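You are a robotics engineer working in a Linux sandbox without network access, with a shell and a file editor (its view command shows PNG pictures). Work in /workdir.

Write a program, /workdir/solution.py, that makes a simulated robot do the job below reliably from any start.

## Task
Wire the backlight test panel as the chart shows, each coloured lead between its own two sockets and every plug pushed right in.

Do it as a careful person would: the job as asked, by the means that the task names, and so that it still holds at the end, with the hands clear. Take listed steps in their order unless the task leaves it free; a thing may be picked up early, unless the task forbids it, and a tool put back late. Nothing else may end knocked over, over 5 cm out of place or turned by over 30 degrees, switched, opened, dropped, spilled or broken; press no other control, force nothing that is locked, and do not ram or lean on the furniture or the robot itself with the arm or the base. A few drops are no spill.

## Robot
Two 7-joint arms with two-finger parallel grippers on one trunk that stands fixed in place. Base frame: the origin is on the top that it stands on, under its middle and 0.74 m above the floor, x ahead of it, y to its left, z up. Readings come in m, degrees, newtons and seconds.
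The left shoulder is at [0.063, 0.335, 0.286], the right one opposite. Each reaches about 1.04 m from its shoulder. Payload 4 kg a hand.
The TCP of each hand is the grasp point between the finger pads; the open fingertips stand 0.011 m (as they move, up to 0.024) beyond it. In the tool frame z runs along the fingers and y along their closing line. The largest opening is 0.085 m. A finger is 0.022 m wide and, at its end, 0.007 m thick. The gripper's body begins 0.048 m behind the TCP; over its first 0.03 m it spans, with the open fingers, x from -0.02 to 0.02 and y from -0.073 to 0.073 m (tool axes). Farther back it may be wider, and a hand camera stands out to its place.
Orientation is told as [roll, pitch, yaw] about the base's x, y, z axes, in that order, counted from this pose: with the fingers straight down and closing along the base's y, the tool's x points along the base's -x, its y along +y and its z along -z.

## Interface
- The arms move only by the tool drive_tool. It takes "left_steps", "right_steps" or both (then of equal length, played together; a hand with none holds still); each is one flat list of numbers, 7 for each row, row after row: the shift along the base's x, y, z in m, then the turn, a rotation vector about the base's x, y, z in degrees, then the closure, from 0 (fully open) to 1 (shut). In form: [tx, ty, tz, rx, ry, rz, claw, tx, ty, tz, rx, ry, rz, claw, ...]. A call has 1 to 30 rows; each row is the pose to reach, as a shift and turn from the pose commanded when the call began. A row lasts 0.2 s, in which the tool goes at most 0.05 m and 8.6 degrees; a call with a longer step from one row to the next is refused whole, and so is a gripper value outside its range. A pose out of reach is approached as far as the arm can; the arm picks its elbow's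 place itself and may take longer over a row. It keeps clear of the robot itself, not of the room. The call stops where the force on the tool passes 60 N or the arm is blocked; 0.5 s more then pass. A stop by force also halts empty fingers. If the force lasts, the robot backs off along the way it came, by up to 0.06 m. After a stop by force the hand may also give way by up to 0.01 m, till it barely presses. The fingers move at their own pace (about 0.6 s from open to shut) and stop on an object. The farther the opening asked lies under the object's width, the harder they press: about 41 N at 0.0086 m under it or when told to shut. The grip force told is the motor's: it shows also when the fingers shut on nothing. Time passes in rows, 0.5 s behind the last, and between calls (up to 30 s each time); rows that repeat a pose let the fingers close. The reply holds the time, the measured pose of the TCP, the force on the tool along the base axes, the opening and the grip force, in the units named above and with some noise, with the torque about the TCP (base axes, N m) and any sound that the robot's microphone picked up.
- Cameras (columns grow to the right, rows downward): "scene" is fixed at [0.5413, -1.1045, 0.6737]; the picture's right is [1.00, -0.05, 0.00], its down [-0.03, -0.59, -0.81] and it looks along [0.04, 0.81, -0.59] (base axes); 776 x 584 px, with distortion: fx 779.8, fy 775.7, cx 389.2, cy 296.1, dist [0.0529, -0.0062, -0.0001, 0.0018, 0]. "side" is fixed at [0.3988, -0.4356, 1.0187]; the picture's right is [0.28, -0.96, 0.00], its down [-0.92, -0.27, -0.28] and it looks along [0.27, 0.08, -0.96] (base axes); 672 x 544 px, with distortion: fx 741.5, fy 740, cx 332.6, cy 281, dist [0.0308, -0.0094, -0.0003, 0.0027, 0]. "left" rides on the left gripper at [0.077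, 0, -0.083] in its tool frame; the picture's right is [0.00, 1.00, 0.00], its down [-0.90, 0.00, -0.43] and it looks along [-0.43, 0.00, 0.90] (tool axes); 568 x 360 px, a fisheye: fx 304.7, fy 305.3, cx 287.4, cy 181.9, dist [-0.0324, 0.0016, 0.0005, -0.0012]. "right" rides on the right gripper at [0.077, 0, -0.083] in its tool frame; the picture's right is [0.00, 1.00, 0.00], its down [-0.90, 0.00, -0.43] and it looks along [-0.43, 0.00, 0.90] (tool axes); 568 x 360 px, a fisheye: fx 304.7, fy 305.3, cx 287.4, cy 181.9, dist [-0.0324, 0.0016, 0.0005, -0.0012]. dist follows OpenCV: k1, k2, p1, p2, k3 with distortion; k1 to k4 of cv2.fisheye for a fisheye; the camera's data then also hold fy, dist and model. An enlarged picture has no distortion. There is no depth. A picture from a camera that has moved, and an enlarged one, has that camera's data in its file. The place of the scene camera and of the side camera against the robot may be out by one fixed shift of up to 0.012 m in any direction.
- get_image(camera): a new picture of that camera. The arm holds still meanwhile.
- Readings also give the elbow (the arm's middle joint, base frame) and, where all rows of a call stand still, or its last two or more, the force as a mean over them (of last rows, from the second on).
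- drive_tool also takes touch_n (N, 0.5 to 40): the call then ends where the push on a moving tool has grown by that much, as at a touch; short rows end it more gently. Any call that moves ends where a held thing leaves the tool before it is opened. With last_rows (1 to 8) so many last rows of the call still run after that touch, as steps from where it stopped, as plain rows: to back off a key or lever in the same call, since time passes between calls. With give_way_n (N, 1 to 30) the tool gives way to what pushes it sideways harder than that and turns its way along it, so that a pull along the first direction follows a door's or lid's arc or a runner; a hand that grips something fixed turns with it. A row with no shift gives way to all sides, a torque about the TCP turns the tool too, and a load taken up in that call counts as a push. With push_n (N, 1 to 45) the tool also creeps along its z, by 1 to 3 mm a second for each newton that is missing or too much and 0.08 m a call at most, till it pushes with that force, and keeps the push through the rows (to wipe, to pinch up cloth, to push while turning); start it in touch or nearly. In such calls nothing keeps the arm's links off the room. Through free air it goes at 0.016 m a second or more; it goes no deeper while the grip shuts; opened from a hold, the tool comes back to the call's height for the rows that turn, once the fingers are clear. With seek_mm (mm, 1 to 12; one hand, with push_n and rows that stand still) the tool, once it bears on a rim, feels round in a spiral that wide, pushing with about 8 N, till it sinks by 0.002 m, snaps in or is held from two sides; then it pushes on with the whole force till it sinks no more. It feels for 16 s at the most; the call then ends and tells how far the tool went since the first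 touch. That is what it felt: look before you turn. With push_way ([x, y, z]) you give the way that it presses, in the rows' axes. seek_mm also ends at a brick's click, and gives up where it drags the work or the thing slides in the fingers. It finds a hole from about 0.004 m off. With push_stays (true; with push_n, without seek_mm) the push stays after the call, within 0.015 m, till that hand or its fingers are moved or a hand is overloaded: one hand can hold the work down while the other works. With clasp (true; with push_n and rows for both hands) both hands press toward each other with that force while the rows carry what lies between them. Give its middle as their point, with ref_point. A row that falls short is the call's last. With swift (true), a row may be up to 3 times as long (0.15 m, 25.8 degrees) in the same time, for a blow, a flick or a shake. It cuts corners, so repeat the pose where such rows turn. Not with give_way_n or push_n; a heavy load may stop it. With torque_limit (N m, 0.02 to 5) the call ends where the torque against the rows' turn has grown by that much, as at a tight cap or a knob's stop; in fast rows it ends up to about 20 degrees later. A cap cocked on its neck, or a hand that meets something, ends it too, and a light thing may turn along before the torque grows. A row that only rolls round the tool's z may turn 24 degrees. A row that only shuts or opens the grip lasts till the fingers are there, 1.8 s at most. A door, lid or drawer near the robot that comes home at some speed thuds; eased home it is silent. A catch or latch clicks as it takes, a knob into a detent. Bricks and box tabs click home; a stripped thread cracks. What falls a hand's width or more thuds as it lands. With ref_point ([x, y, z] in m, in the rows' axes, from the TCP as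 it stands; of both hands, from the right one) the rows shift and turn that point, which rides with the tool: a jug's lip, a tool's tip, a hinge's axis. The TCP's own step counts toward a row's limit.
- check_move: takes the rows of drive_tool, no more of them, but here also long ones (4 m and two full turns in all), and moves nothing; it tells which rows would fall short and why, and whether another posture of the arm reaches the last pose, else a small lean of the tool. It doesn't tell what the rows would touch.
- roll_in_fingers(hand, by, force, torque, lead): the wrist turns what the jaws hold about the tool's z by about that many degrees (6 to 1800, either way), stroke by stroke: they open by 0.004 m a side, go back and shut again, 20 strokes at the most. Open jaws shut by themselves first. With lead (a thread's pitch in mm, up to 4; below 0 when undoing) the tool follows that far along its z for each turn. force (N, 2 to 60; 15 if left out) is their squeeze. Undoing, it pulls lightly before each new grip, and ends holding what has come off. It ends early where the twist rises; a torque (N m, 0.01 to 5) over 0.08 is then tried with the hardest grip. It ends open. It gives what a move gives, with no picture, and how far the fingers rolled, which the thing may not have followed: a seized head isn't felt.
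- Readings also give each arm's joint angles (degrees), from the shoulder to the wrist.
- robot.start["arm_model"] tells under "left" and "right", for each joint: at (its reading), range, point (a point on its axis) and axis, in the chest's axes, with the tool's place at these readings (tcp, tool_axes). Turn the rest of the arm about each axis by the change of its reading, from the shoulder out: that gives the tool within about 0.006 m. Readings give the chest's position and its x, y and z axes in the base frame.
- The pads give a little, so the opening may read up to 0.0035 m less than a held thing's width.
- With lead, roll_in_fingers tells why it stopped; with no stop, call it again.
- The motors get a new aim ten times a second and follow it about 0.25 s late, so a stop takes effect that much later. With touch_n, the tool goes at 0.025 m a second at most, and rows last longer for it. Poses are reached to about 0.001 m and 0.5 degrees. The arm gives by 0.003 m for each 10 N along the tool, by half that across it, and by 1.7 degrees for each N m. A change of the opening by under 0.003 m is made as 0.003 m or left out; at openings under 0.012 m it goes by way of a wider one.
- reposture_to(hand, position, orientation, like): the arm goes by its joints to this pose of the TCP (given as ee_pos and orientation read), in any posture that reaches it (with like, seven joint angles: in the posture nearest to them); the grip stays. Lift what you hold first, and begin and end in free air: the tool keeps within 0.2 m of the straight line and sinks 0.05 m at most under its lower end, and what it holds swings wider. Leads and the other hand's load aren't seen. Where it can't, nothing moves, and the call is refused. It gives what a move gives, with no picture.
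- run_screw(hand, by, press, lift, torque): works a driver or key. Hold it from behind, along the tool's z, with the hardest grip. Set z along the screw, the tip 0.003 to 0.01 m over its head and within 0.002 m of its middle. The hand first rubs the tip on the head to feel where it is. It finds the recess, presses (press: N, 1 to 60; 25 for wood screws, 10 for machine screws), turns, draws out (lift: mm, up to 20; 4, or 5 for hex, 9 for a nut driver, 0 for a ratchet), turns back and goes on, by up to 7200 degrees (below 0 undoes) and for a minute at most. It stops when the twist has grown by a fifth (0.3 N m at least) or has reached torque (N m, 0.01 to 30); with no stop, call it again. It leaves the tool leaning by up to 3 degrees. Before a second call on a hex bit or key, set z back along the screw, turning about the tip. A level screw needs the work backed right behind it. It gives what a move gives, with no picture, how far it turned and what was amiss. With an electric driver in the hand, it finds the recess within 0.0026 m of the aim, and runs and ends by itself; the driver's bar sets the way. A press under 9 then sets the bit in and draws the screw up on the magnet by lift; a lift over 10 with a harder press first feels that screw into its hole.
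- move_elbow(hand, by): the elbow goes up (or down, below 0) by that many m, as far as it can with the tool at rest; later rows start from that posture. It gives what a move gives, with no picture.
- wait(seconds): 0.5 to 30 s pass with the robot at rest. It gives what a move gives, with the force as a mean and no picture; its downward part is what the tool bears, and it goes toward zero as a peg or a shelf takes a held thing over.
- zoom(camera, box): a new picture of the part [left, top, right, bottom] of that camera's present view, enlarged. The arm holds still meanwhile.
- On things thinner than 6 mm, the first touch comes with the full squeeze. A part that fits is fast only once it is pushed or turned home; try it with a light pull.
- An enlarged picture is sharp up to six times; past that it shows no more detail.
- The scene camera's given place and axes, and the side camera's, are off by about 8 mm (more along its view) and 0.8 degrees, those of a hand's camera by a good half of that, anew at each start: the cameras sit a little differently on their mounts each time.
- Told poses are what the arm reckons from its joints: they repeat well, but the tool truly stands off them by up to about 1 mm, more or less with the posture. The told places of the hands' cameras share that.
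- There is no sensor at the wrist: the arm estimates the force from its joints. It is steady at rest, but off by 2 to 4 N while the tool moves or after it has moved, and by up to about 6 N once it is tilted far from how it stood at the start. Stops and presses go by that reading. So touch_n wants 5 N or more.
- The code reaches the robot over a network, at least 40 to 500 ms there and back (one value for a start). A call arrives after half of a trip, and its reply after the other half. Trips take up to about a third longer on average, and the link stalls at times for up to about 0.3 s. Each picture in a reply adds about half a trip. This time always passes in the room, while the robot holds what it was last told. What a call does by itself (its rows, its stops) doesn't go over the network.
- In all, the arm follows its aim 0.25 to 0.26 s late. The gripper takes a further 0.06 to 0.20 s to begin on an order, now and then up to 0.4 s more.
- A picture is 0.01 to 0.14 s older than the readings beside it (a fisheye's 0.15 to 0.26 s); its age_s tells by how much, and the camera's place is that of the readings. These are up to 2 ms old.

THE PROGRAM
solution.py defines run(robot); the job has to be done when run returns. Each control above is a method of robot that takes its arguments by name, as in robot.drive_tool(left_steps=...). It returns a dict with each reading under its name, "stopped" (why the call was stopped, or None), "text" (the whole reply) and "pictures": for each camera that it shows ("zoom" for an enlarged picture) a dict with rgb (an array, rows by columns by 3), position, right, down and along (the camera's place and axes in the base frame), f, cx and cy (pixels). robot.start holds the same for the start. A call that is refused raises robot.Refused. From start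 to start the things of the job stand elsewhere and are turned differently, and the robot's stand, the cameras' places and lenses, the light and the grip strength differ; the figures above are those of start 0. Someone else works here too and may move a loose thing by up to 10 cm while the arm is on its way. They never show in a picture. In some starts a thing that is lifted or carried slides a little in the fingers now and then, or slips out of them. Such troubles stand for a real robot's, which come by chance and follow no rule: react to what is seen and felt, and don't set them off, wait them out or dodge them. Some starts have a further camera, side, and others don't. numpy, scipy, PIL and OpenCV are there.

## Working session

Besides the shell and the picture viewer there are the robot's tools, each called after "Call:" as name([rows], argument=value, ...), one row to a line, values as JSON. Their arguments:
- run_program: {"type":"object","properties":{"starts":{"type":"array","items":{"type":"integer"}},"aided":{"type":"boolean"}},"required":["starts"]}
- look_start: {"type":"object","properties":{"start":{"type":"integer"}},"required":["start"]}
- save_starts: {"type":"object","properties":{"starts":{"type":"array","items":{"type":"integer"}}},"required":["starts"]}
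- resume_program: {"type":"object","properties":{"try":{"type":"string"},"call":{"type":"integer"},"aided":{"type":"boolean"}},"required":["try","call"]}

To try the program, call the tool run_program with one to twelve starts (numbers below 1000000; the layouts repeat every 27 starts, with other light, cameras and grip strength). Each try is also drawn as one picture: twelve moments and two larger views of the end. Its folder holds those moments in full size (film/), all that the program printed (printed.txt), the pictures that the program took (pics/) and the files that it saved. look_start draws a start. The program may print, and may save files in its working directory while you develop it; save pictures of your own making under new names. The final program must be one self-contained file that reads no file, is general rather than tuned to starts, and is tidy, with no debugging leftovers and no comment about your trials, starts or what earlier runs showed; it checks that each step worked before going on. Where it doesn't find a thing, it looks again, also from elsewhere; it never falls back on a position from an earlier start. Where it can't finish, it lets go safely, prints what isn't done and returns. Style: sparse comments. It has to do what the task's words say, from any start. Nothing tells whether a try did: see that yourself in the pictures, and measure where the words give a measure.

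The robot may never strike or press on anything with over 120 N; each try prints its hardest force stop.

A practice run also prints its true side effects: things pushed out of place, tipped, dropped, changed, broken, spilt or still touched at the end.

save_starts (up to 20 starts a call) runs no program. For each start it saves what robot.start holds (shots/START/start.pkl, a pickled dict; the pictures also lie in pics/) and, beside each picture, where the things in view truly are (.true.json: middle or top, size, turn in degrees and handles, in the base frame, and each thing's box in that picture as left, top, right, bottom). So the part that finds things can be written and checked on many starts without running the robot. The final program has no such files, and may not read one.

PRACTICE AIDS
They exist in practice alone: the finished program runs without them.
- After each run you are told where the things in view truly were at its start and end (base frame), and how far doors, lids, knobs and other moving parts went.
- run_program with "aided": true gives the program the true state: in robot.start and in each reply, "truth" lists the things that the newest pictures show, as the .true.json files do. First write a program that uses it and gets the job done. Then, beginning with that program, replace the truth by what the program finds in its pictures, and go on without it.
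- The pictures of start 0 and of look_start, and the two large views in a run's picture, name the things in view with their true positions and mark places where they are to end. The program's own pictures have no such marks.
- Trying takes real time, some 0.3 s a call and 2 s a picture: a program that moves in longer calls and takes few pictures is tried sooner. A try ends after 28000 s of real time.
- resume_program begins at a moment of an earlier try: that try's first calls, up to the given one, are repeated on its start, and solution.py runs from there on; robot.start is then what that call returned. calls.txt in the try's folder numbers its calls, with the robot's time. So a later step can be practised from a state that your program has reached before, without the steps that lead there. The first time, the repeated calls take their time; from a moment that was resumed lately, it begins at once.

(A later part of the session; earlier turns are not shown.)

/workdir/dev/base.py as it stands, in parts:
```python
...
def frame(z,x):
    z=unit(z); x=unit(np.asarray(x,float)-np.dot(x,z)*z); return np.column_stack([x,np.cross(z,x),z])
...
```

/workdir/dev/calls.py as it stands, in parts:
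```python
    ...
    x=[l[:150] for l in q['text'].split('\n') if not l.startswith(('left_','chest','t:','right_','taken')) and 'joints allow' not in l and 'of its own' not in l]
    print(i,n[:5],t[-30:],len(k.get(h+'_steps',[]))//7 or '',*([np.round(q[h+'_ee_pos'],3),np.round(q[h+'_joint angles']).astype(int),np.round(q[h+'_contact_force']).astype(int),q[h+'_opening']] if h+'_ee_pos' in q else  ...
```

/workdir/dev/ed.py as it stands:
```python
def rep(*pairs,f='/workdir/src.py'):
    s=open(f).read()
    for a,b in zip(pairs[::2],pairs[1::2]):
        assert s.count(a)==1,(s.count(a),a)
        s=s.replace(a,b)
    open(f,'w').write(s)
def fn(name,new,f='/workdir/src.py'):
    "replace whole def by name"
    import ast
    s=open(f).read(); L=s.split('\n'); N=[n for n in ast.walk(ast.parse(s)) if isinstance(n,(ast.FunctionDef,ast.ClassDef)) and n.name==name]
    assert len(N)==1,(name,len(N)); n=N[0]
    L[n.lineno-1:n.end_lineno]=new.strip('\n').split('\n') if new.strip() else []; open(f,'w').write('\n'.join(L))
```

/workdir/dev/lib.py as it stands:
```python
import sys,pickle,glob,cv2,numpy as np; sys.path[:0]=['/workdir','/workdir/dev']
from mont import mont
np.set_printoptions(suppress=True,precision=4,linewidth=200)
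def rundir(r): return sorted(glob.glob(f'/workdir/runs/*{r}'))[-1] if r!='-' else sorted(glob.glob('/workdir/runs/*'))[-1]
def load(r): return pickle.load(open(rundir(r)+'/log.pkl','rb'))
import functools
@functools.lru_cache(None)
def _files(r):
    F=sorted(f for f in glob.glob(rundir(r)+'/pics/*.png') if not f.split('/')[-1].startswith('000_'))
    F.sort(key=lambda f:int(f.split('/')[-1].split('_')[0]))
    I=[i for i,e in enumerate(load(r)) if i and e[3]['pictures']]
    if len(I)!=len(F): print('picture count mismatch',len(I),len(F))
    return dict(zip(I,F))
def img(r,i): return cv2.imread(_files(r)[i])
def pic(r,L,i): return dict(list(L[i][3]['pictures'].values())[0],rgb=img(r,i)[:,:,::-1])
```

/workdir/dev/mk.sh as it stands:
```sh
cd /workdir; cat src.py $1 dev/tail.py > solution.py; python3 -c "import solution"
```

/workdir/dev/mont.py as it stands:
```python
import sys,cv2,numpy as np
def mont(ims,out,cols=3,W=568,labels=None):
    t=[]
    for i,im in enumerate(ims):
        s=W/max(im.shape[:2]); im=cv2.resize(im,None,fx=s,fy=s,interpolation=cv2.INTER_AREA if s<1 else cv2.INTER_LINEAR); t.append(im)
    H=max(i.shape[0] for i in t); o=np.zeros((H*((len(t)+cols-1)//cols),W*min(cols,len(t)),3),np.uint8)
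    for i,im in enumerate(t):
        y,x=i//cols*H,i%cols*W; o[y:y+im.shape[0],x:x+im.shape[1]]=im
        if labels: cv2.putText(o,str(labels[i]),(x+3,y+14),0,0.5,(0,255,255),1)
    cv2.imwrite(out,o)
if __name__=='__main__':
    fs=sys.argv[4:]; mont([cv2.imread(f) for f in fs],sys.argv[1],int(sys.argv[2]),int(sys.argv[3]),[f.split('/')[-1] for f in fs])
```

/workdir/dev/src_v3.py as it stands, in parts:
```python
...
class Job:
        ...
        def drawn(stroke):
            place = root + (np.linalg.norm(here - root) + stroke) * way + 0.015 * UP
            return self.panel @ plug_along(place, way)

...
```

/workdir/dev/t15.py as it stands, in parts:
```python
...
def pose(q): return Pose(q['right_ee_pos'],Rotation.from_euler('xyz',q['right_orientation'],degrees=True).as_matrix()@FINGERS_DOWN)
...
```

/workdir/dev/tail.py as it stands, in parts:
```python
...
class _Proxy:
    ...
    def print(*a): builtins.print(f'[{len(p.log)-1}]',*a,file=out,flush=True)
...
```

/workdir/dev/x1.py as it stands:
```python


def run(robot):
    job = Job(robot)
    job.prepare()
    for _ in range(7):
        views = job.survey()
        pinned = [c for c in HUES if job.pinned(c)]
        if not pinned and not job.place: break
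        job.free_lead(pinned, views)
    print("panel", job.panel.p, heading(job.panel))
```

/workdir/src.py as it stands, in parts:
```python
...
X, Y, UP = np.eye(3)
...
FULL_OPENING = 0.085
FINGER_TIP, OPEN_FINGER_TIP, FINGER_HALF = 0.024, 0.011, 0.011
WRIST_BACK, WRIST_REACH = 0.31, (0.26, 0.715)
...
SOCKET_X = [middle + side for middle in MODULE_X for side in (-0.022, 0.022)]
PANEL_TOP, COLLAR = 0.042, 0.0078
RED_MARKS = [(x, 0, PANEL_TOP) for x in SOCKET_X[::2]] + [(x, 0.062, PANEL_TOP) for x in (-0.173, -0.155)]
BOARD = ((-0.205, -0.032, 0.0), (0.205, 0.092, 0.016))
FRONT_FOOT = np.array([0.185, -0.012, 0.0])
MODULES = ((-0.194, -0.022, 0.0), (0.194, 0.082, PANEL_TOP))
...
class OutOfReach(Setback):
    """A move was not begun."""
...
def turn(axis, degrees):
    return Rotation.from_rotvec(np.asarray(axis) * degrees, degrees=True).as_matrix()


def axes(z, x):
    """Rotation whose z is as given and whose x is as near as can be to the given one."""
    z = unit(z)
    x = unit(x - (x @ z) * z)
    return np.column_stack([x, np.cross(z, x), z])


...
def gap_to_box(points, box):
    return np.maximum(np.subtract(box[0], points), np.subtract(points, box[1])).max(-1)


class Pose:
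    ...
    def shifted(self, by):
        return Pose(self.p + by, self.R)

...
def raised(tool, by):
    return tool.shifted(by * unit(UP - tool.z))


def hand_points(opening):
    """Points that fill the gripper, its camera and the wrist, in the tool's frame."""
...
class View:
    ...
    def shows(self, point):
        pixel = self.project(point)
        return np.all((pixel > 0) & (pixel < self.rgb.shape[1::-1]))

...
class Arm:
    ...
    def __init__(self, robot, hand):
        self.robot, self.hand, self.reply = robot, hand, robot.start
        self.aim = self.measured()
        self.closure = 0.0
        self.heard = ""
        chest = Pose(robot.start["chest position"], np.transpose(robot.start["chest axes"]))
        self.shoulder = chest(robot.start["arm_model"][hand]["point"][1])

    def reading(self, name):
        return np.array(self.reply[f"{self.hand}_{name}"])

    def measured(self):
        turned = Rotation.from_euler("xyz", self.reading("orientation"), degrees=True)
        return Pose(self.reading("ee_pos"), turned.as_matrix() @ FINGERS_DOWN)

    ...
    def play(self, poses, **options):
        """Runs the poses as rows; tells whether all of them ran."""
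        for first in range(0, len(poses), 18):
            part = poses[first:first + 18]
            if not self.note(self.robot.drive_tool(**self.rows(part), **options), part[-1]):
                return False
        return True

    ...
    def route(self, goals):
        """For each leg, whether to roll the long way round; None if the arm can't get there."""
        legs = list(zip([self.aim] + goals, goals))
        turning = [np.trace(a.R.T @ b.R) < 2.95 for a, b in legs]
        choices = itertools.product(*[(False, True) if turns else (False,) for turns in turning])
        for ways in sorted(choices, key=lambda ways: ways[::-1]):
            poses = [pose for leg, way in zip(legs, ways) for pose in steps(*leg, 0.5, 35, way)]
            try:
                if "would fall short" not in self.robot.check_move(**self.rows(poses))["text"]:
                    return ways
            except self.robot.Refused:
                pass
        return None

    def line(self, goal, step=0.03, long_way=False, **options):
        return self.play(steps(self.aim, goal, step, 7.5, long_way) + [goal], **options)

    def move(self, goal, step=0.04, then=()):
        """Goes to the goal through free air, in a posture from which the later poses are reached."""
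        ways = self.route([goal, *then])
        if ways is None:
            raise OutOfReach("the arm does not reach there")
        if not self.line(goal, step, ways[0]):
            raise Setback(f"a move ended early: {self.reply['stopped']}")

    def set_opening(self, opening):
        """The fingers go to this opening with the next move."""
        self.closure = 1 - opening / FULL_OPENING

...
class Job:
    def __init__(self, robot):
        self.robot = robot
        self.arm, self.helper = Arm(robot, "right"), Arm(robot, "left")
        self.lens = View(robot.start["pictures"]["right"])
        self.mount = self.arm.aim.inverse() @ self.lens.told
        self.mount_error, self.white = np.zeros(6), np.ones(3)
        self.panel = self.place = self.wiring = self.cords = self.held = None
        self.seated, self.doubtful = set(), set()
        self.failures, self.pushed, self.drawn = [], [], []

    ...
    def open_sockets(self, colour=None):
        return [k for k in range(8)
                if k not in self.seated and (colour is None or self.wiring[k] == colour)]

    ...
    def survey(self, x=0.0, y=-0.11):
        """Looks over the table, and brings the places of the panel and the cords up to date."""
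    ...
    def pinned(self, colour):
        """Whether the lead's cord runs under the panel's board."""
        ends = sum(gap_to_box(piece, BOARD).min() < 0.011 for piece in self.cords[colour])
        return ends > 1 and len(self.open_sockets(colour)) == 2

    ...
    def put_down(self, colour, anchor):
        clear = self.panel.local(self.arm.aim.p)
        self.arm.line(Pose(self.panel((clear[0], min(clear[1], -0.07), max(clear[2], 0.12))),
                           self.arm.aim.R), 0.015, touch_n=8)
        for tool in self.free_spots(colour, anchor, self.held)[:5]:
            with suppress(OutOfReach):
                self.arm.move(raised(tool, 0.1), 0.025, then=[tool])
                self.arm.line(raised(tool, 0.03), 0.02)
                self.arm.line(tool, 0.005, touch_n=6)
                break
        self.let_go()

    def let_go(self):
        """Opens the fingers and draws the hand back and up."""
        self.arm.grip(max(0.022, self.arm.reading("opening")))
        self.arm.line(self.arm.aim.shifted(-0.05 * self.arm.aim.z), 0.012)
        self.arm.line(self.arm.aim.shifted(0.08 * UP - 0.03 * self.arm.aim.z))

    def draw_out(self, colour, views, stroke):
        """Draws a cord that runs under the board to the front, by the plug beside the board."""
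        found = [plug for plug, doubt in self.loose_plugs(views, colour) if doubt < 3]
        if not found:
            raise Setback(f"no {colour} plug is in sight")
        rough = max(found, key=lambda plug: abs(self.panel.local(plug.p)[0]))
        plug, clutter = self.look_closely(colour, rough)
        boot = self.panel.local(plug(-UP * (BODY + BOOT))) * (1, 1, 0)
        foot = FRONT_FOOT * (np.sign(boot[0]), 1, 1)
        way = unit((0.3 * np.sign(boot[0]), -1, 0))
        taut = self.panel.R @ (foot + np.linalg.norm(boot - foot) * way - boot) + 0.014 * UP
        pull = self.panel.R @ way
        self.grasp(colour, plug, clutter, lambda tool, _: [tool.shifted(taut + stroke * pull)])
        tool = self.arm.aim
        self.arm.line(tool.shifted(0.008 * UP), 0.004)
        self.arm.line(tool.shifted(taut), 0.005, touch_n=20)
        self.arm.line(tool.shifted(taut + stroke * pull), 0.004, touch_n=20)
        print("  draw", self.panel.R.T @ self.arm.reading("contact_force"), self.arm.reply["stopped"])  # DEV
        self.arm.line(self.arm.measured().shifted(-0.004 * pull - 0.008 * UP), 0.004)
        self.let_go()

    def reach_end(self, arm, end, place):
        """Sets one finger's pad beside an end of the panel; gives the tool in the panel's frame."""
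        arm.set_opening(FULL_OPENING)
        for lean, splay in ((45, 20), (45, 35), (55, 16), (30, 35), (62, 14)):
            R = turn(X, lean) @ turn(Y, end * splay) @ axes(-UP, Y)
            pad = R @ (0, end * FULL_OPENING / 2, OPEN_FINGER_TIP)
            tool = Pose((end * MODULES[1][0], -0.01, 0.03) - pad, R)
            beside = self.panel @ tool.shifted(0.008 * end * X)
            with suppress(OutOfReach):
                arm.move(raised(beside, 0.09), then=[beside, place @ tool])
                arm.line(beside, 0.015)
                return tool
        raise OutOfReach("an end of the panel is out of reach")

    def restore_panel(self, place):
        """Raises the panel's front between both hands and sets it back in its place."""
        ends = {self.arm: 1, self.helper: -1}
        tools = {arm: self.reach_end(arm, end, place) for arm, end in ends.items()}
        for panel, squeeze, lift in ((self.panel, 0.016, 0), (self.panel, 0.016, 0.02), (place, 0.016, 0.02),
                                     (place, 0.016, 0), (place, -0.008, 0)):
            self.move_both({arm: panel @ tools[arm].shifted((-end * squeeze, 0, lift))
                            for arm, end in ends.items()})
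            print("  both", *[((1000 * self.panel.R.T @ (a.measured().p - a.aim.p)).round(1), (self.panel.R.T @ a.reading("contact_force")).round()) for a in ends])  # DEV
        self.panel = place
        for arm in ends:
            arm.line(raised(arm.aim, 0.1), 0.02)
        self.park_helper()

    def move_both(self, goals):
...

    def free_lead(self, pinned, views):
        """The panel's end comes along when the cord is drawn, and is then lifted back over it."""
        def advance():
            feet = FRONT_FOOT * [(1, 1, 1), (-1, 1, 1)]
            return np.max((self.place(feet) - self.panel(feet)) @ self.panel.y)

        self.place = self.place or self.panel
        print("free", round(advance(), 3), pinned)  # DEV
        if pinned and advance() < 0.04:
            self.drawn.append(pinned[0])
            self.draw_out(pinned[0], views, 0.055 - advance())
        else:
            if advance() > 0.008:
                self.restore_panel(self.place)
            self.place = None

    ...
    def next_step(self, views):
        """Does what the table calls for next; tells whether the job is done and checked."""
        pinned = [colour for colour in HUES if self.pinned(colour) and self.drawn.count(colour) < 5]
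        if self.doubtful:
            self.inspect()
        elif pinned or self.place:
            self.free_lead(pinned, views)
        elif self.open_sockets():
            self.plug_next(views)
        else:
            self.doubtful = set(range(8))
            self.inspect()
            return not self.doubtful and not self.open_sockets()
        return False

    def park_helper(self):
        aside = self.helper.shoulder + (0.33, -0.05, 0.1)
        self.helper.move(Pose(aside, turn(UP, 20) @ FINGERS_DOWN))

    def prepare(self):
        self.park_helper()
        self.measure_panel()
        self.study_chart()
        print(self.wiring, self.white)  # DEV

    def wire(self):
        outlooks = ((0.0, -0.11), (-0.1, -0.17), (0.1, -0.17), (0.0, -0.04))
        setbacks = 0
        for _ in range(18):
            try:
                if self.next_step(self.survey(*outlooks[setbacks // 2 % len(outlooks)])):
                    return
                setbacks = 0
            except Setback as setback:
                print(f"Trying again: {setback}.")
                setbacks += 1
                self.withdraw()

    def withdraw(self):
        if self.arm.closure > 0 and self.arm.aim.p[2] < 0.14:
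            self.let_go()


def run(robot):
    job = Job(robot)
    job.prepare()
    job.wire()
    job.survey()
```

View /workdir/out/a.jpg

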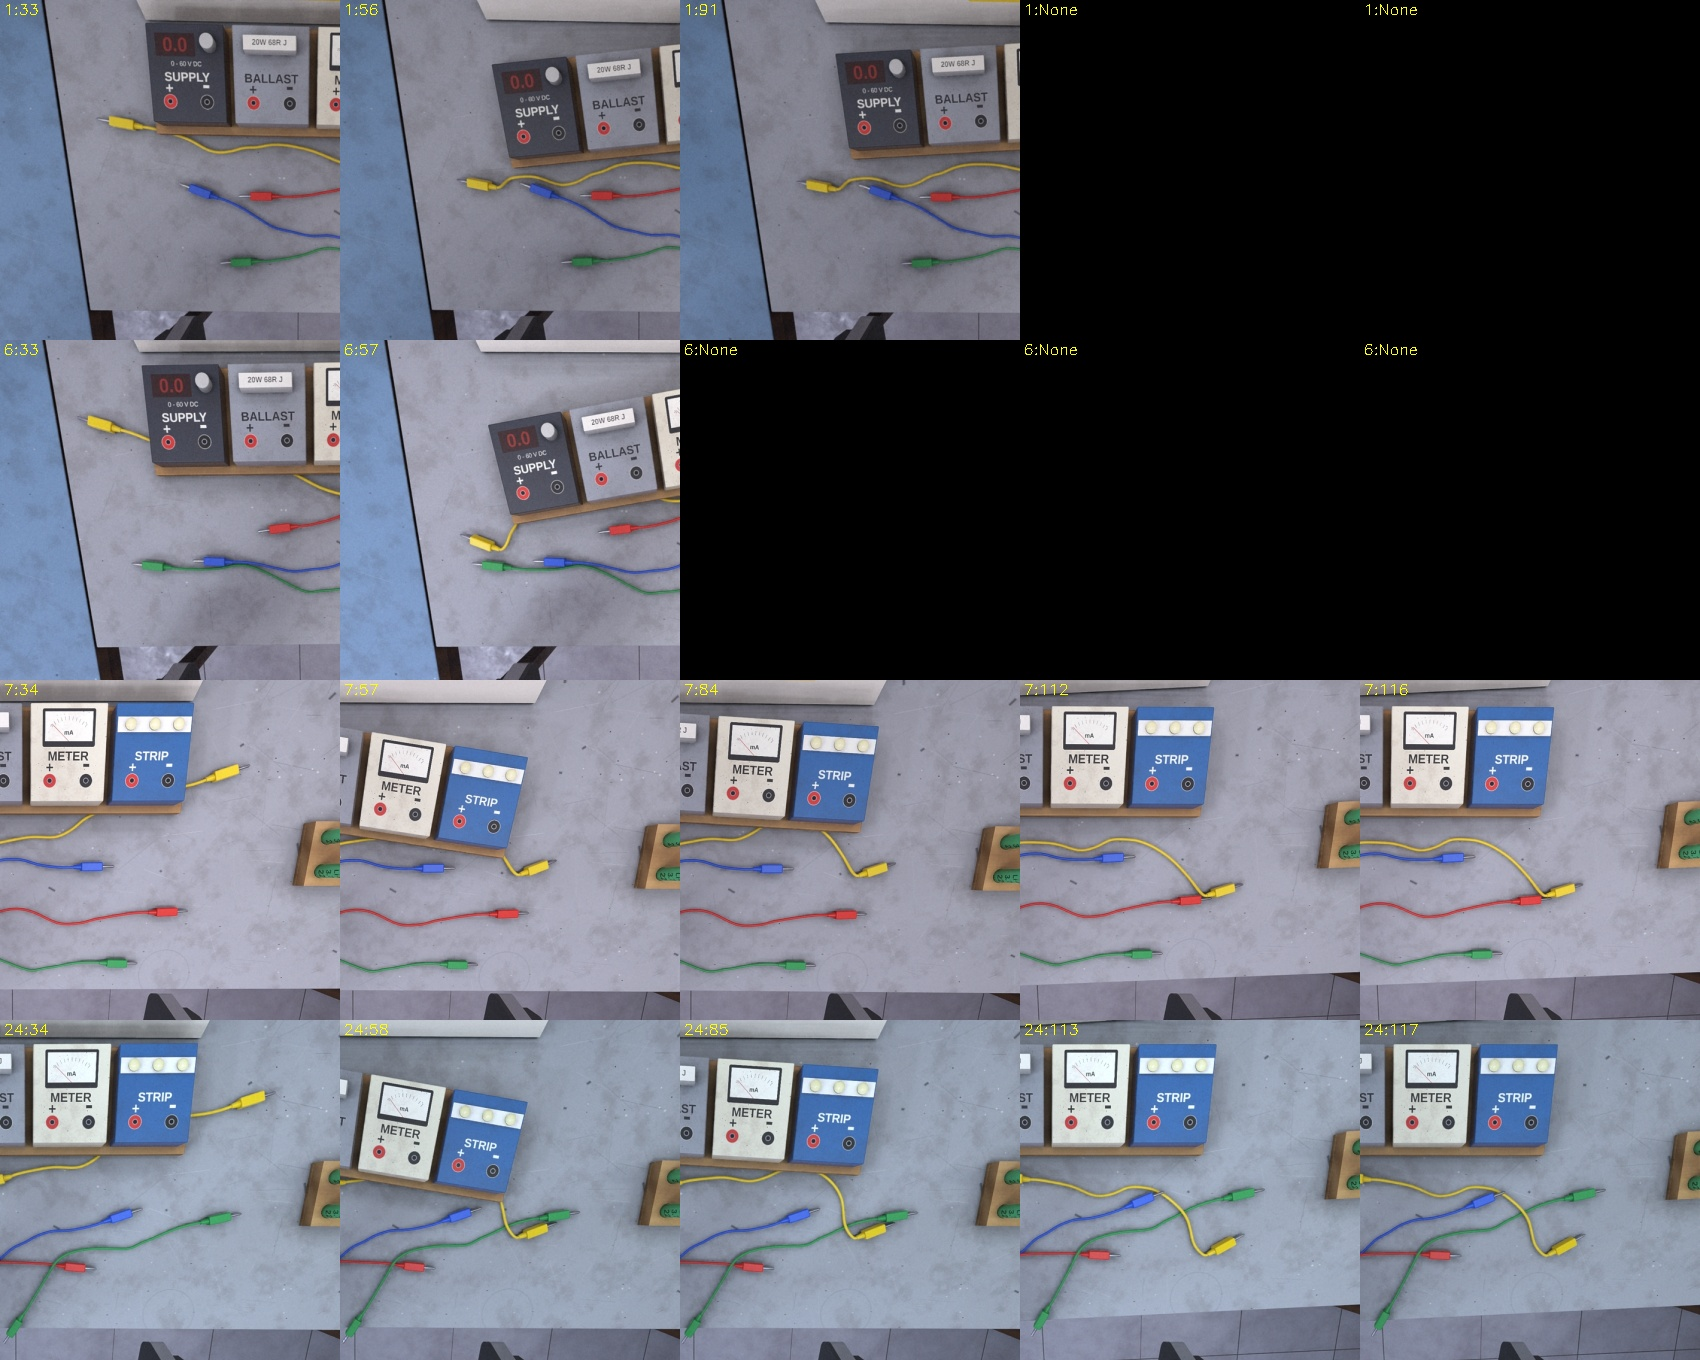

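```bash
cd /workdir/dev; python - <<'E'
from lib import *
import re
for r,a,b in (('020_start1',63,86),('020_start6',64,73),('020_start7',63,78)):
    L=load(r); print(r)
    for i in range(a,min(b+1,len(L))):
        n,t,k,q=L[i]
        if n=='check_move': print(i,q['text'].split('\n')[0][:330])
        elif n=='drive_tool': print(i,[ (np.round(q[h+'_ee_pos'],3),np.round(q[h+'_joint angles']).astype(int)) for h in ('left','right') if h+'_steps' in k].__str__().replace('array',''),q['stopped'] or '',q.get('heard',''),[l[:200] for l in q['text'].split('\n') if 'reach' in l])
print(L[0][3]['arm_model']['left'])
E
```

```text
020_start1
63 right hand would fall short: row 2, 3 (row 2: joint 4 at its end (1 is at the shoulder); short by 0.063 m and 8.0 degrees; another posture of the arm reaches the last pose)
64 right hand would fall short: row 8, 9, 10, 11, 12, 13 (row 8: joint 7 at its end (1 is at the shoulder); short by 0.004 m and 5.0 degrees; another posture of the arm reaches the last pose)
65 right hand would fall short: row 2, 3, 4 (row 2: joint 4 at its end (1 is at the shoulder); short by 0.155 m and 25.0 degrees; no clear posture reaches the last pose from here; it does with the tool turned by [8.0, -17.0, -24.0] degrees about the base axes)
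66 right hand would fall short: row 6, 7, 8, 9, 10, 11, 12 (row 6: joint 4 at its end (1 is at the shoulder); short by 0.031 m and 35.0 degrees; no clear posture reaches the last pose from here; it does with the tool turned by [8.0, -17.0, -24.0] degrees about the base axes)
67 right hand would fall short: row 2, 3 (row 2: joint 4 at its end (1 is at the shoulder); short by 0.019 m and 3.0 degrees; another posture of the arm reaches the last pose)
68 right hand would fall short: row 9, 10, 11, 12, 13 (row 9: joint 7 at its end (1 is at the shoulder); short by 0.02 m and 37.0 degrees; another posture of the arm reaches the last pose)
69 right hand would fall short: row 1, 2, 3, 4 (row 1: joint 4 at its end (1 is at the shoulder); short by 0.019 m and 3.0 degrees; no clear posture reaches the last pose from here; it does with the tool turned by [-18.0, -18.0, -15.0] degrees about the base axes)
70 right hand would fall short: row 5, 6, 7, 8, 9, 10, 11, 12, 13 (row 5: joint 4, 6 at its end (1 is at the shoulder); short by 0.005 m and 4.0 degrees; no clear posture reaches the last pose from here; it does with the tool turned by [-18.0, -18.0, -15.0] degrees about the base axes)
71 every row is in reach
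72 [(([ 0.78 , -0.482,  0.117]), ([-35,  91, -51,   6, -11,  94,  91]))]   []
73 [(([ 0.798, -0.44 ,  0.04 ]), ([-31,  98, -51,   3, -11,  90,  94]))]   []
74 left hand would fall short: row 4, 5, 6, 7 (row 4: joint 7 at its end (1 is at the shoulder); short by 0.046 m and 12.0 degrees; another posture of the arm reaches the last pose)
75 every row is in reach
76 [(([ 0.467, -0.059,  0.221]), ([ 72,  36,  21,  82,  22,  60, -37]))]   []
77 [(([ 0.509, -0.249,  0.13 ]), ([  78,   77,   40,   27,    9,   82, -111]))]   []
78 [(([ 0.543, -0.234,  0.048]), ([  76,   82,   40,   29,    9,   74, -114]))]   []
79 [(([ 0.55 , -0.238,  0.046]), ([  68,   90,   40,    5,    8,   90, -111])), (([ 0.79 , -0.437,  0.041]), ([-38,  92, -50,  25, -12,  76,  97]))]   []
80 [(([ 0.55 , -0.238,  0.046]), ([  69,   89,   40,    8,    8,   88, -111])), (([ 0.787, -0.441,  0.056]), ([-39,  90, -50,  27, -12,  76,  96]))]   []
81 [(([ 0.574, -0.212,  0.066]), ([  76,   76,   40,   45,   11,   59, -108])), (([ 0.775, -0.412,  0.062]), ([-45,  85, -51,  48, -14,  59,  96]))]   []
82 [(([ 0.574, -0.21 ,  0.048]), ([  77,   77,   40,   45,   11,   58, -110])), (([ 0.78 , -0.414,  0.059]), ([-45,  86, -52,  48, -14,  57,  99]))]   []
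83 [(([ 0.56 , -0.196,  0.048]), ([  80,   74,   41,   54,   11,   52, -112])), (([ 0.794, -0.42 ,  0.056]), ([-41,  88, -51,  38, -13,  65,  97]))]   []
84 [(([ 0.766, -0.474,  0.125]), ([-47,  82, -50,  40, -14,  71,  92]))]   []
85 [(([ 0.52 , -0.208,  0.139]), ([  84,   66,   42,   55,   12,   60, -108]))]   []
86 every row is in reach
020_start6
64 right hand would fall short: row 2, 3, 4 (row 2: joint 4 at its end (1 is at the shoulder); short by 0.063 m and 9.0 degrees; another posture of the arm reaches the last pose)
65 right hand would fall short: row 8, 9, 10, 11, 12 (row 8: joint 7 at its end (1 is at the shoulder); short by 0.026 m and 40.0 degrees; another posture of the arm reaches the last pose)
66 right hand would fall short: row 2, 3, 4 (row 2: joint 4 at its end (1 is at the shoulder); short by 0.152 m and 25.0 degrees; no clear posture reaches the last pose from here; it does with the tool turned by [8.0, -17.0, -24.0] degrees about the base axes)
67 right hand would fall short: row 6, 7, 8, 9, 10, 11, 12 (row 6: joint 4 at its end (1 is at the shoulder); short by 0.029 m and 34.0 degrees; no clear posture reaches the last pose from here; it does with the tool turned by [8.0, -17.0, -24.0] degrees about the base axes)
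68 right hand would fall short: row 2, 3 (row 2: joint 4 at its end (1 is at the shoulder); short by 0.023 m and 4.0 degrees; another posture of the arm reaches the last pose)
69 right hand would fall short: row 8, 9, 10, 11, 12 (row 8: joint 7 at its end (1 is at the shoulder); short by 0.014 m and 22.0 degrees; another posture of the arm reaches the last pose)
70 right hand would fall short: row 1, 2, 3, 4 (row 1: joint 4 at its end (1 is at the shoulder); short by 0.014 m and 2.0 degrees; no clear posture reaches the last pose from here; it does with the tool turned by [4.0, -21.0, -21.0] degrees about the base axes)
71 right hand would fall short: row 5, 6, 7, 8, 9, 10, 11, 12 (row 5: joint 4 at its end (1 is at the shoulder); short by 0.018 m and 21.0 degrees; no clear posture reaches the last pose from here; it does with the tool turned by [4.0, -21.0, -21.0] degrees about the base axes)
72 right hand would fall short: row 2, 3 (row 2: joint 4 at its end (1 is at the shoulder); short by 0.008 m and 1.0 degrees; another posture of the arm reaches the last pose)
73 right hand would fall short: row 8, 9, 10, 11, 12 (row 8: joint 7 at its end (1 is at the shoulder); short by 0.008 m and 12.0 degrees; another posture of the arm reaches the last pose)
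020_start7
63 every row is in reach
64 [(([ 0.731, -0.485,  0.129]), ([-49,  77, -60,  45,  10,  71,  69]))]   []
65 [(([ 0.746, -0.452,  0.047]), ([-46,  84, -60,  47,  12,  63,  71]))]   []
66 left hand would fall short: row 5, 6, 7, 8 (row 5: joint 7 at its end (1 is at the shoulder); short by 0.064 m and 21.0 degrees; another posture of the arm reaches the last pose)
67 every row is in reach
68 [(([ 0.475, -0.047,  0.209]), ([ 78,  33,  29,  94,  22,  43, -40]))]   []
69 [(([ 0.51 , -0.193,  0.13 ]), ([  91,   64,   49,   71,    7,   44, -102]))]   []
70 [(([ 0.547, -0.187,  0.048]), ([  86,   72,   48,   69,    5,   37, -104]))]   []
71 [(([ 0.554, -0.194,  0.046]), ([  83,   74,   46,   61,    4,   45, -103])), (([ 0.74 , -0.446,  0.048]), ([-48,  82, -59,  53,  12,  58,  70]))]   []
72 [(([ 0.555, -0.192,  0.054]), ([  83,   72,   46,   62,    4,   44, -102])), (([ 0.737, -0.447,  0.064]), ([-48,  80, -59,  54,  12,  59,  68]))]   []
73 [(([ 0.569, -0.202,  0.056]), ([  78,   77,   47,   46,    2,   59, -105])), (([ 0.783, -0.433,  0.065]), ([-35,  86, -59,  25,  12,  78,  74]))]   []
74 [(([ 0.569, -0.204,  0.051]), ([  78,   78,   47,   45,    2,   60, -105])), (([ 0.785, -0.431,  0.058]), ([-35,  87, -59,  27,  12,  76,  75]))]   []
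75 [(([ 0.56 , -0.195,  0.048]), ([  82,   76,   48,   54,    3,   52, -107])), (([ 0.794, -0.428,  0.047]), ([-26,  93, -59,   1,  11,  92,  78]))]   []
76 [(([ 0.787, -0.443,  0.084]), ([-27,  90, -59,   1,  11,  95,  77]))]   ['right hand out of reach, approached as far as the arm can: row 3 (row 3: joint 4 at its end (1 is at the shoulder); short by 0.02 m and 0.0 degrees)']
77 [(([ 0.521, -0.207,  0.139]), ([  86,   68,   49,   55,    4,   60, -104]))]   []
78 every row is in reach
{'at': [41.34, 33.03, -2.53, 51.05, 1.4, 95.87, 136.61], 'range': [[-175.0, 175.0], [-126.0, 126.0], [-175.0, 175.0], [2.0, 145.0], [-175.0, 175.0], [-117.0, 117.0], [-175.0, 175.0]], 'point': [[0.06, 0.33, -0.1283], [0.0635, 0.334, 0.0], [0.1539, 0.2631, 0.1764], [0.2356, 0.1827, 0.3529], [0.382, 0.0359, 0.3747], [0.4586, -0.0365, 0.3857], [0.4586, -0.0368, 0.2182]], 'axis': [[0.0, 0.0, -1.0], [0.6605, 0.7508, 0.0], [0.4093, -0.36, 0.8384], [0.6876, 0.7257, -0.0241], [0.7237, -0.6823, 0.1036], [0.686, 0.7276, 0.0002], [0.0011, -0.0008, -1.0]], 'slides': [False, False, False, False, False, False, False], 'tcp': [0.4588, -0.0369, 0.0762], 'tool_axes': [[-1.0, -0.0013, -0.0011], [-0.0013, 1.0, -0.0008], [0.0011, -0.0008, -1.0]]}
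```

```bash
cd /workdir/dev && python - <<'E'
from ed import *
fn('reach_end','''    def reach_end(self, arm, end, place):
        """Sets one finger's pad beside an end of the panel; gives the tool in the panel's frame."""
        tools = []
        for lean, splay, roll in ((62, 5, 17), (50, 8, 18), (45, 20, 5), (20, 45, 0)):
            R = turn(X, lean) @ turn(Y, end * splay) @ axes(-UP, Y) @ turn(UP, end * roll)
            corner = R @ (-FINGER_HALF, end * FULL_OPENING / 2, OPEN_FINGER_TIP)
            tools.append(Pose((end * MODULES[1][0], -0.008, 0.026) - corner, R))
        arm.set_opening(FULL_OPENING)
        for tool in sorted(tools, key=lambda tool: arm.stretch(self.panel @ tool)):
            beside = tool.shifted(0.008 * end * X)
            with suppress(OutOfReach):
                arm.move(raised(self.panel @ beside, 0.09), then=[self.panel @ beside, place @ beside])
                arm.line(self.panel @ beside, 0.015)
                return tool
        raise OutOfReach("an end of the panel is out of reach")
''')
fn('spans','''    def stretch(self, pose):
        return np.linalg.norm(pose(-UP * WRIST_BACK) - self.shoulder)

    def spans(self, pose):
        return WRIST_REACH[0] < self.stretch(pose) < WRIST_REACH[1]
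''')
fn('restore_panel','''    def restore_panel(self):
        """Raises the panel's front between both hands and sets it back in its place."""
        here, there = self.panel, self.place.shifted(0.006 * self.place.y)
        ends = {self.helper: -1, self.arm: 1}
        tools = {}
        try:
            for arm, end in ends.items():
                tools[arm] = self.reach_end(arm, end, there)
            for panel, squeeze, lift in ((here, 0.021, 0), (here, 0.021, 0.019), (there, 0.021, 0.019),
                                         (there, 0.021, 0.003), (self.place, -0.008, 0.002)):
                self.move_both({arm: panel @ tools[arm].shifted((-end * squeeze, 0, lift))
                                for arm, end in ends.items()})
                print("  both", *[((1000 * self.panel.R.T @ (a.measured().p - a.aim.p)).round(1), (self.panel.R.T @ a.reading("contact_force")).round()) for a in ends])  # DEV
            self.panel = self.place
        finally:
            for arm in tools:
                arm.line(raised(arm.aim, 0.1), 0.02)
            self.park_helper()
''')
fn('free_lead','''    def free_lead(self, pinned, views):
        """The panel's end comes along when the cord is drawn, and is then lifted back over it."""
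        self.freeing += 1
        self.place = self.place or self.panel
        feet = FRONT_FOOT * [(1, 1, 1), (-1, 1, 1)]
        advance = np.max((self.place(feet) - self.panel(feet)) @ self.panel.y)
        print("free", round(advance, 3), pinned)  # DEV
        if pinned and advance < 0.04:
            self.draw_out(pinned[0], views, 0.055 - advance)
        elif advance > 0.018:
            self.restore_panel()
        else:
            self.place = None
''')
rep('self.failures, self.pushed, self.drawn = [], [], []','self.failures, self.pushed, self.freeing = [], [], 0')
rep('if self.pinned(colour) and self.drawn.count(colour) < 5]','if self.pinned(colour)]')
rep('elif pinned or self.place:','elif (pinned or self.place) and self.freeing < 10:')
rep('''        taut = self.panel.R @ (foot + np.linalg.norm(boot - foot) * way - boot) + 0.014 * UP
''','''        free = min(np.linalg.norm(boot - foot), 0.18 - stroke)
        taut = self.panel.R @ (foot + free * way - boot) + 0.014 * UP
''')
E
cd .. && python -c "
from src import *
for end in (1,-1):
  for lean, splay, roll in ((62, 5, 17), (50, 8, 18), (45, 20, 5), (20, 45, 0)):
    R = turn(X, lean) @ turn(Y, end * splay) @ axes(-UP, Y) @ turn(UP, end * roll)
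    corner = R @ (-FINGER_HALF, end * FULL_OPENING / 2, OPEN_FINGER_TIP)
    t=Pose((end * MODULES[1][0], -0.008, 0.026) - corner, R)
    h=hand_points(.085); h=h[h[:,2]>-.03]-UP*.013; h=h[abs(h[:,1])<.07]
    p=t(h); o=h[:,1]*end>0
    print(end,lean,splay,roll,[round(1000*gap_to_box(q,b).min(),1) for q in (p[o],p[~o]) for b in (MODULES,BOARD)], t([(x,y,-.048) for x in(-.02,.02) for y in(-.073,.073)])[:,2].min().round(3))
" && sh dev/mk.sh dev/x1.py
```

```text
1 62 5 17 [np.float64(0.0), np.float64(7.9), np.float64(9.3), np.float64(35.3)] 0.037
1 50 8 18 [np.float64(0.0), np.float64(7.7), np.float64(11.4), np.float64(37.4)] 0.047
1 45 20 5 [np.float64(0.0), np.float64(7.9), np.float64(9.7), np.float64(35.7)] 0.05
1 20 45 0 [np.float64(0.0), np.float64(5.3), np.float64(40.5), np.float64(66.5)] 0.042
-1 62 5 17 [np.float64(0.0), np.float64(7.9), np.float64(9.3), np.float64(35.3)] 0.037
-1 50 8 18 [np.float64(0.0), np.float64(7.7), np.float64(11.4), np.float64(37.4)] 0.047
-1 45 20 5 [np.float64(0.0), np.float64(7.9), np.float64(9.7), np.float64(35.7)] 0.05
-1 20 45 0 [np.float64(0.0), np.float64(5.3), np.float64(40.5), np.float64(66.5)] 0.042
```

```bash
cd /workdir/dev && python - <<'E'
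from ed import *
fn('wire','''    def wire(self):
        outlooks = ((0.0, -0.11), (-0.1, -0.14), (0.1, -0.14), (0.0, -0.05))
        setbacks = 0
        for _ in range(50):
            try:
                if setbacks > 12 or self.next_step(self.survey(*outlooks[setbacks // 2 % 4])):
                    return
                setbacks = 0
            except Setback as setback:
                print(f"Trying again: {setback}.")
                setbacks += 1
                self.withdraw()
''')
rep('''def run(robot):
    job = Job(robot)
    job.prepare()
    job.wire()
    job.survey()''','''def run(robot):
    job = Job(robot)
    try:
        job.prepare()
        job.wire()
    except (Setback, robot.Refused) as trouble:
        print(f"Giving up: {trouble}.")
        job.withdraw()
    job.report()''')
rep('''            self.let_go()


def run''','''            self.let_go()

    def report(self):
        for k, name in enumerate(SOCKET_NAMES):
            if k not in self.seated:
                print(f"Not done: {name} has no plug.")
            elif k in self.doubtful:
                print(f"Not done: the plug in {name} was not seen to be right in.")
        if not self.open_sockets() and not self.doubtful:
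            print("All four leads are wired as the chart shows.")


def run''')
rep('PANEL_TOP, COLLAR =','SOCKET_NAMES = [f"{name} {pole}" for name in ("SUPPLY", "BALLAST", "METER", "STRIP") for pole in "+-"]\nPANEL_TOP, COLLAR =')
E
cd .. && sh dev/mk.sh; cat dev/rep.py
```

```text
# rep.py RUNNO [v]: summary of runs
from lib import *
import re
for d in sorted(glob.glob(f'/workdir/runs/{sys.argv[1]}*'),key=lambda d:int(d.split('start')[-1])):
    T=open(d+'/out.txt').read().split('\n'); print('==',d.split('/')[-1]); line=''
    for j,l in enumerate(T):
        m=re.match(r'\[(\d+)\] (red|blue|green|yellow) (\d)',l)
        if m: line+=f' {m[1]}:{m[2][0]}{m[3]}'
        elif '  push' in l:
            if '  push' not in T[j+1]:
                v=[[float(x) for x in g.split()] for g in re.findall(r'\[([^\]]*)\]',l)[1:4]]
                line+=f"({v[0][2]:.0f}mm,{v[2][2]:.0f}N{'' if 'snap' in l else ' NOSNAP'})"
        elif '  enter' in l: line+='S' if 'sank' in l else ''
        elif '  held' in l:
            v=[[float(x) for x in g.split()] for g in re.findall(r'\[([^\]]*)\]',l)[1:3]]
            if np.linalg.norm(v[0])>4 or np.linalg.norm(v[1])>10 or float(l.split()[2])<0.8: line+=f'<slid {l.split()[2]} {np.linalg.norm(v[0]):.0f}mm {np.linalg.norm(v[1]):.0f}d>'
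        elif 'hole None' in l: line+='<nohole>'
        elif '  insp' in l:
            g=l.split('insp ')[1].replace('np.float64','').replace('(','').replace(')','').replace(' ','')
            if not re.fullmatch(r'\d\[(-\d\.\d|0\.\d)\]',g): line+=' i'+g
        elif any(x in l for x in ('  pre','  hole','  calib',"'red'",'FAILED')) or not l: pass
        else: print(line+'\n  '+l[:170] if line else '  '+l[:170]); line=''
    print(line)
```

Call:
run_program(starts=[28,33,34,51], aided=true)

```text
start 28: the program ran to its end; ended at 500 s after 371 calls; force stops 0; side effects: none; picture: runs/021_start28/film.png
truly, at the start (base frame, m): red patch lead middle [0.693, -0.445, 0.003]; red banana plug middle [0.566, -0.319, 0.006], turned 119.0 degrees; red banana plug middle [0.82, -0.57, 0.006], turned 126.0 degrees; yellow patch lead middle [0.609, -0.27, 0.003]; yellow banana plug middle [0.503, -0.127, 0.008], turned 127.0 degrees; yellow banana plug middle [0.714, -0.414, 0.006], turned 120.0 degrees; green patch lead middle [0.611, -0.483, 0.003]; green banana plug middle [0.478, -0.364, 0.006], turned 115.0 degrees; green banana plug middle [0.744, -0.602, 0.006], turned 142.0 degrees; blue patch lead middle [0.587, -0.417, 0.003]; blue banana plug middle [0.511, -0.255, 0.006], turned 133.0 degrees; blue banana plug middle [0.662, -0.579, 0.006], turned -66.0 degrees
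truly, at the end (base frame, m): red patch lead middle [0.634, -0.223, 0.08]; red banana plug middle [0.576, -0.172, 0.054], turned -138.0 degrees; red banana plug middle [0.645, -0.244, 0.054], turned -137.0 degrees; yellow patch lead middle [0.736, -0.32, 0.128]; yellow banana plug middle [0.676, -0.275, 0.054], turned 44.0 degrees; yellow banana plug middle [0.784, -0.387, 0.054], turned -135.0 degrees; green patch lead middle [0.754, -0.339, 0.105]; green banana plug middle [0.715, -0.315, 0.054], turned 133.0 degrees; green banana plug middle [0.815, -0.419, 0.054], turned -135.0 degrees; blue patch lead middle [0.7, -0.272, 0.127]; blue banana plug middle [0.606, -0.203, 0.054], turned 51.0 degrees; blue banana plug middle [0.745, -0.347, 0.054], turned 136.0 degrees; green lithium cell middle [0.906, -0.654, 0.038], turned -70.0 degrees; green lithium cell middle [0.937, -0.623, 0.038], turned -33.0 degrees; green lithium cell middle [0.931, -0.68, 0.038], turned -46.0 degrees; green lithium cell middle [0.962, -0.648, 0.038], turned -59.0 degrees

start 33: the program ran to its end; ended at 522 s after 413 calls; force stops 0; side effects: none; picture: runs/021_start33/film.png
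truly, at the start (base frame, m): red patch lead middle [0.722, -0.446, 0.003]; red banana plug middle [0.582, -0.336, 0.006], turned 109.0 degrees; red banana plug middle [0.862, -0.557, 0.006], turned 121.0 degrees; yellow patch lead middle [0.603, -0.234, 0.003]; yellow banana plug middle [0.517, -0.077, 0.006], turned 119.0 degrees; yellow banana plug middle [0.69, -0.39, 0.006], turned 111.0 degrees; green patch lead middle [0.529, -0.382, 0.003]; green banana plug middle [0.419, -0.241, 0.006], turned 90.0 degrees; green banana plug middle [0.639, -0.522, 0.006], turned 83.0 degrees; blue patch lead middle [0.605, -0.432, 0.003]; blue banana plug middle [0.484, -0.3, 0.006], turned -148.0 degrees; blue banana plug middle [0.728, -0.561, 0.006], turned 145.0 degrees
truly, at the end (base frame, m): red patch lead middle [0.609, -0.228, 0.077]; red banana plug middle [0.567, -0.175, 0.054], turned -46.0 degrees; red banana plug middle [0.636, -0.247, 0.054], turned -136.0 degrees; yellow patch lead middle [0.712, -0.304, 0.125]; yellow banana plug middle [0.667, -0.278, 0.054], turned 47.0 degrees; yellow banana plug middle [0.775, -0.391, 0.054], turned -132.0 degrees; green patch lead middle [0.742, -0.343, 0.126]; green banana plug middle [0.705, -0.319, 0.054], turned 133.0 degrees; green banana plug middle [0.805, -0.423, 0.054], turned -136.0 degrees; blue patch lead middle [0.689, -0.273, 0.125]; blue banana plug middle [0.597, -0.206, 0.054], turned 48.0 degrees; blue banana plug middle [0.736, -0.351, 0.054], turned 135.0 degrees; green lithium cell middle [0.906, -0.654, 0.038], turned -70.0 degrees; green lithium cell middle [0.937, -0.623, 0.038], turned -33.0 degrees; green lithium cell middle [0.931, -0.68, 0.038], turned -46.0 degrees; green lithium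 cell middle [0.962, -0.648, 0.038], turned -59.0 degrees

start 34: the program ran to its end; ended at 682 s after 513 calls; force stops 0; side effects: none; picture: runs/021_start34/film.png
truly, at the start (base frame, m): red patch lead middle [0.595, -0.433, 0.003]; red banana plug middle [0.463, -0.312, 0.006], turned 123.0 degrees; red banana plug middle [0.726, -0.554, 0.006], turned 129.0 degrees; yellow patch lead middle [0.741, -0.381, 0.002]; yellow banana plug middle [0.584, -0.295, 0.006], turned 129.0 degrees; yellow banana plug middle [0.897, -0.467, 0.007], turned 152.0 degrees; green patch lead middle [0.5, -0.433, 0.003]; green banana plug middle [0.376, -0.304, 0.006], turned 120.0 degrees; green banana plug middle [0.624, -0.561, 0.006], turned 116.0 degrees; blue patch lead middle [0.565, -0.306, 0.003]; blue banana plug middle [0.438, -0.182, 0.006], turned 159.0 degrees; blue banana plug middle [0.692, -0.431, 0.006], turned 169.0 degrees
truly, at the end (base frame, m): red patch lead middle [0.644, -0.202, 0.144]; red banana plug middle [0.584, -0.172, 0.054], turned 42.0 degrees; red banana plug middle [0.65, -0.248, 0.054], turned 131.0 degrees; yellow patch lead middle [0.764, -0.354, 0.121]; yellow banana plug middle [0.679, -0.281, 0.054], turned 41.0 degrees; yellow banana plug middle [0.781, -0.399, 0.054], turned -139.0 degrees; green patch lead middle [0.755, -0.356, 0.14]; green banana plug middle [0.715, -0.323, 0.054], turned 131.0 degrees; green banana plug middle [0.81, -0.432, 0.054], turned -138.0 degrees; blue patch lead middle [0.697, -0.257, 0.122]; blue banana plug middle [0.613, -0.206, 0.054], turned 130.0 degrees; blue banana plug middle [0.744, -0.356, 0.054], turned -139.0 degrees; green lithium cell middle [0.906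, -0.654, 0.038], turned -70.0 degrees; green lithium cell middle [0.937, -0.623, 0.038], turned -33.0 degrees; green lithium cell middle [0.931, -0.68, 0.038], turned -46.0 degrees; green lithium cell middle [0.962, -0.648, 0.038], turned -59.0 degrees

start 51: the program ran to its end; ended at 887 s after 646 calls; force stops 0; side effects: none; picture: runs/021_start51/film.png
truly, at the start (base frame, m): red patch lead middle [0.501, -0.333, 0.004]; red banana plug middle [0.388, -0.195, 0.006], turned -165.0 degrees; red banana plug middle [0.611, -0.474, 0.006], turned 80.0 degrees; yellow patch lead middle [0.765, -0.389, 0.003]; yellow banana plug middle [0.607, -0.305, 0.006], turned -179.0 degrees; yellow banana plug middle [0.923, -0.472, 0.006], turned 154.0 degrees; green patch lead middle [0.644, -0.487, 0.005]; green banana plug middle [0.477, -0.476, 0.006], turned 45.0 degrees; green banana plug middle [0.802, -0.565, 0.006], turned -145.0 degrees; blue patch lead middle [0.547, -0.386, 0.003]; blue banana plug middle [0.387, -0.307, 0.006], turned 168.0 degrees; blue banana plug middle [0.707, -0.465, 0.006], turned 165.0 degrees
truly, at the end (base frame, m): red patch lead middle [0.607, -0.2, 0.149]; red banana plug middle [0.563, -0.167, 0.054], turned 32.0 degrees; red banana plug middle [0.615, -0.253, 0.054], turned -148.0 degrees; yellow patch lead middle [0.663, -0.392, 0.069]; yellow banana plug middle [0.719, -0.424, 0.054], turned -59.0 degrees; yellow banana plug middle [0.638, -0.291, 0.054], turned 121.0 degrees; green patch lead middle [0.699, -0.367, 0.124]; green banana plug middle [0.667, -0.339, 0.054], turned 120.0 degrees; green banana plug middle [0.741, -0.462, 0.054], turned -150.0 degrees; blue patch lead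 middle [0.632, -0.272, 0.099]; blue banana plug middle [0.586, -0.205, 0.054], turned 121.0 degrees; blue banana plug middle [0.69, -0.376, 0.054], turned -147.0 degrees; backlight test panel middle [0.678, -0.299, 0.028], turned -59.0 degrees; green lithium cell middle [0.906, -0.654, 0.038], turned -70.0 degrees; green lithium cell middle [0.937, -0.623, 0.038], turned -33.0 degrees; green lithium cell middle [0.931, -0.68, 0.038], turned -46.0 degrees
```

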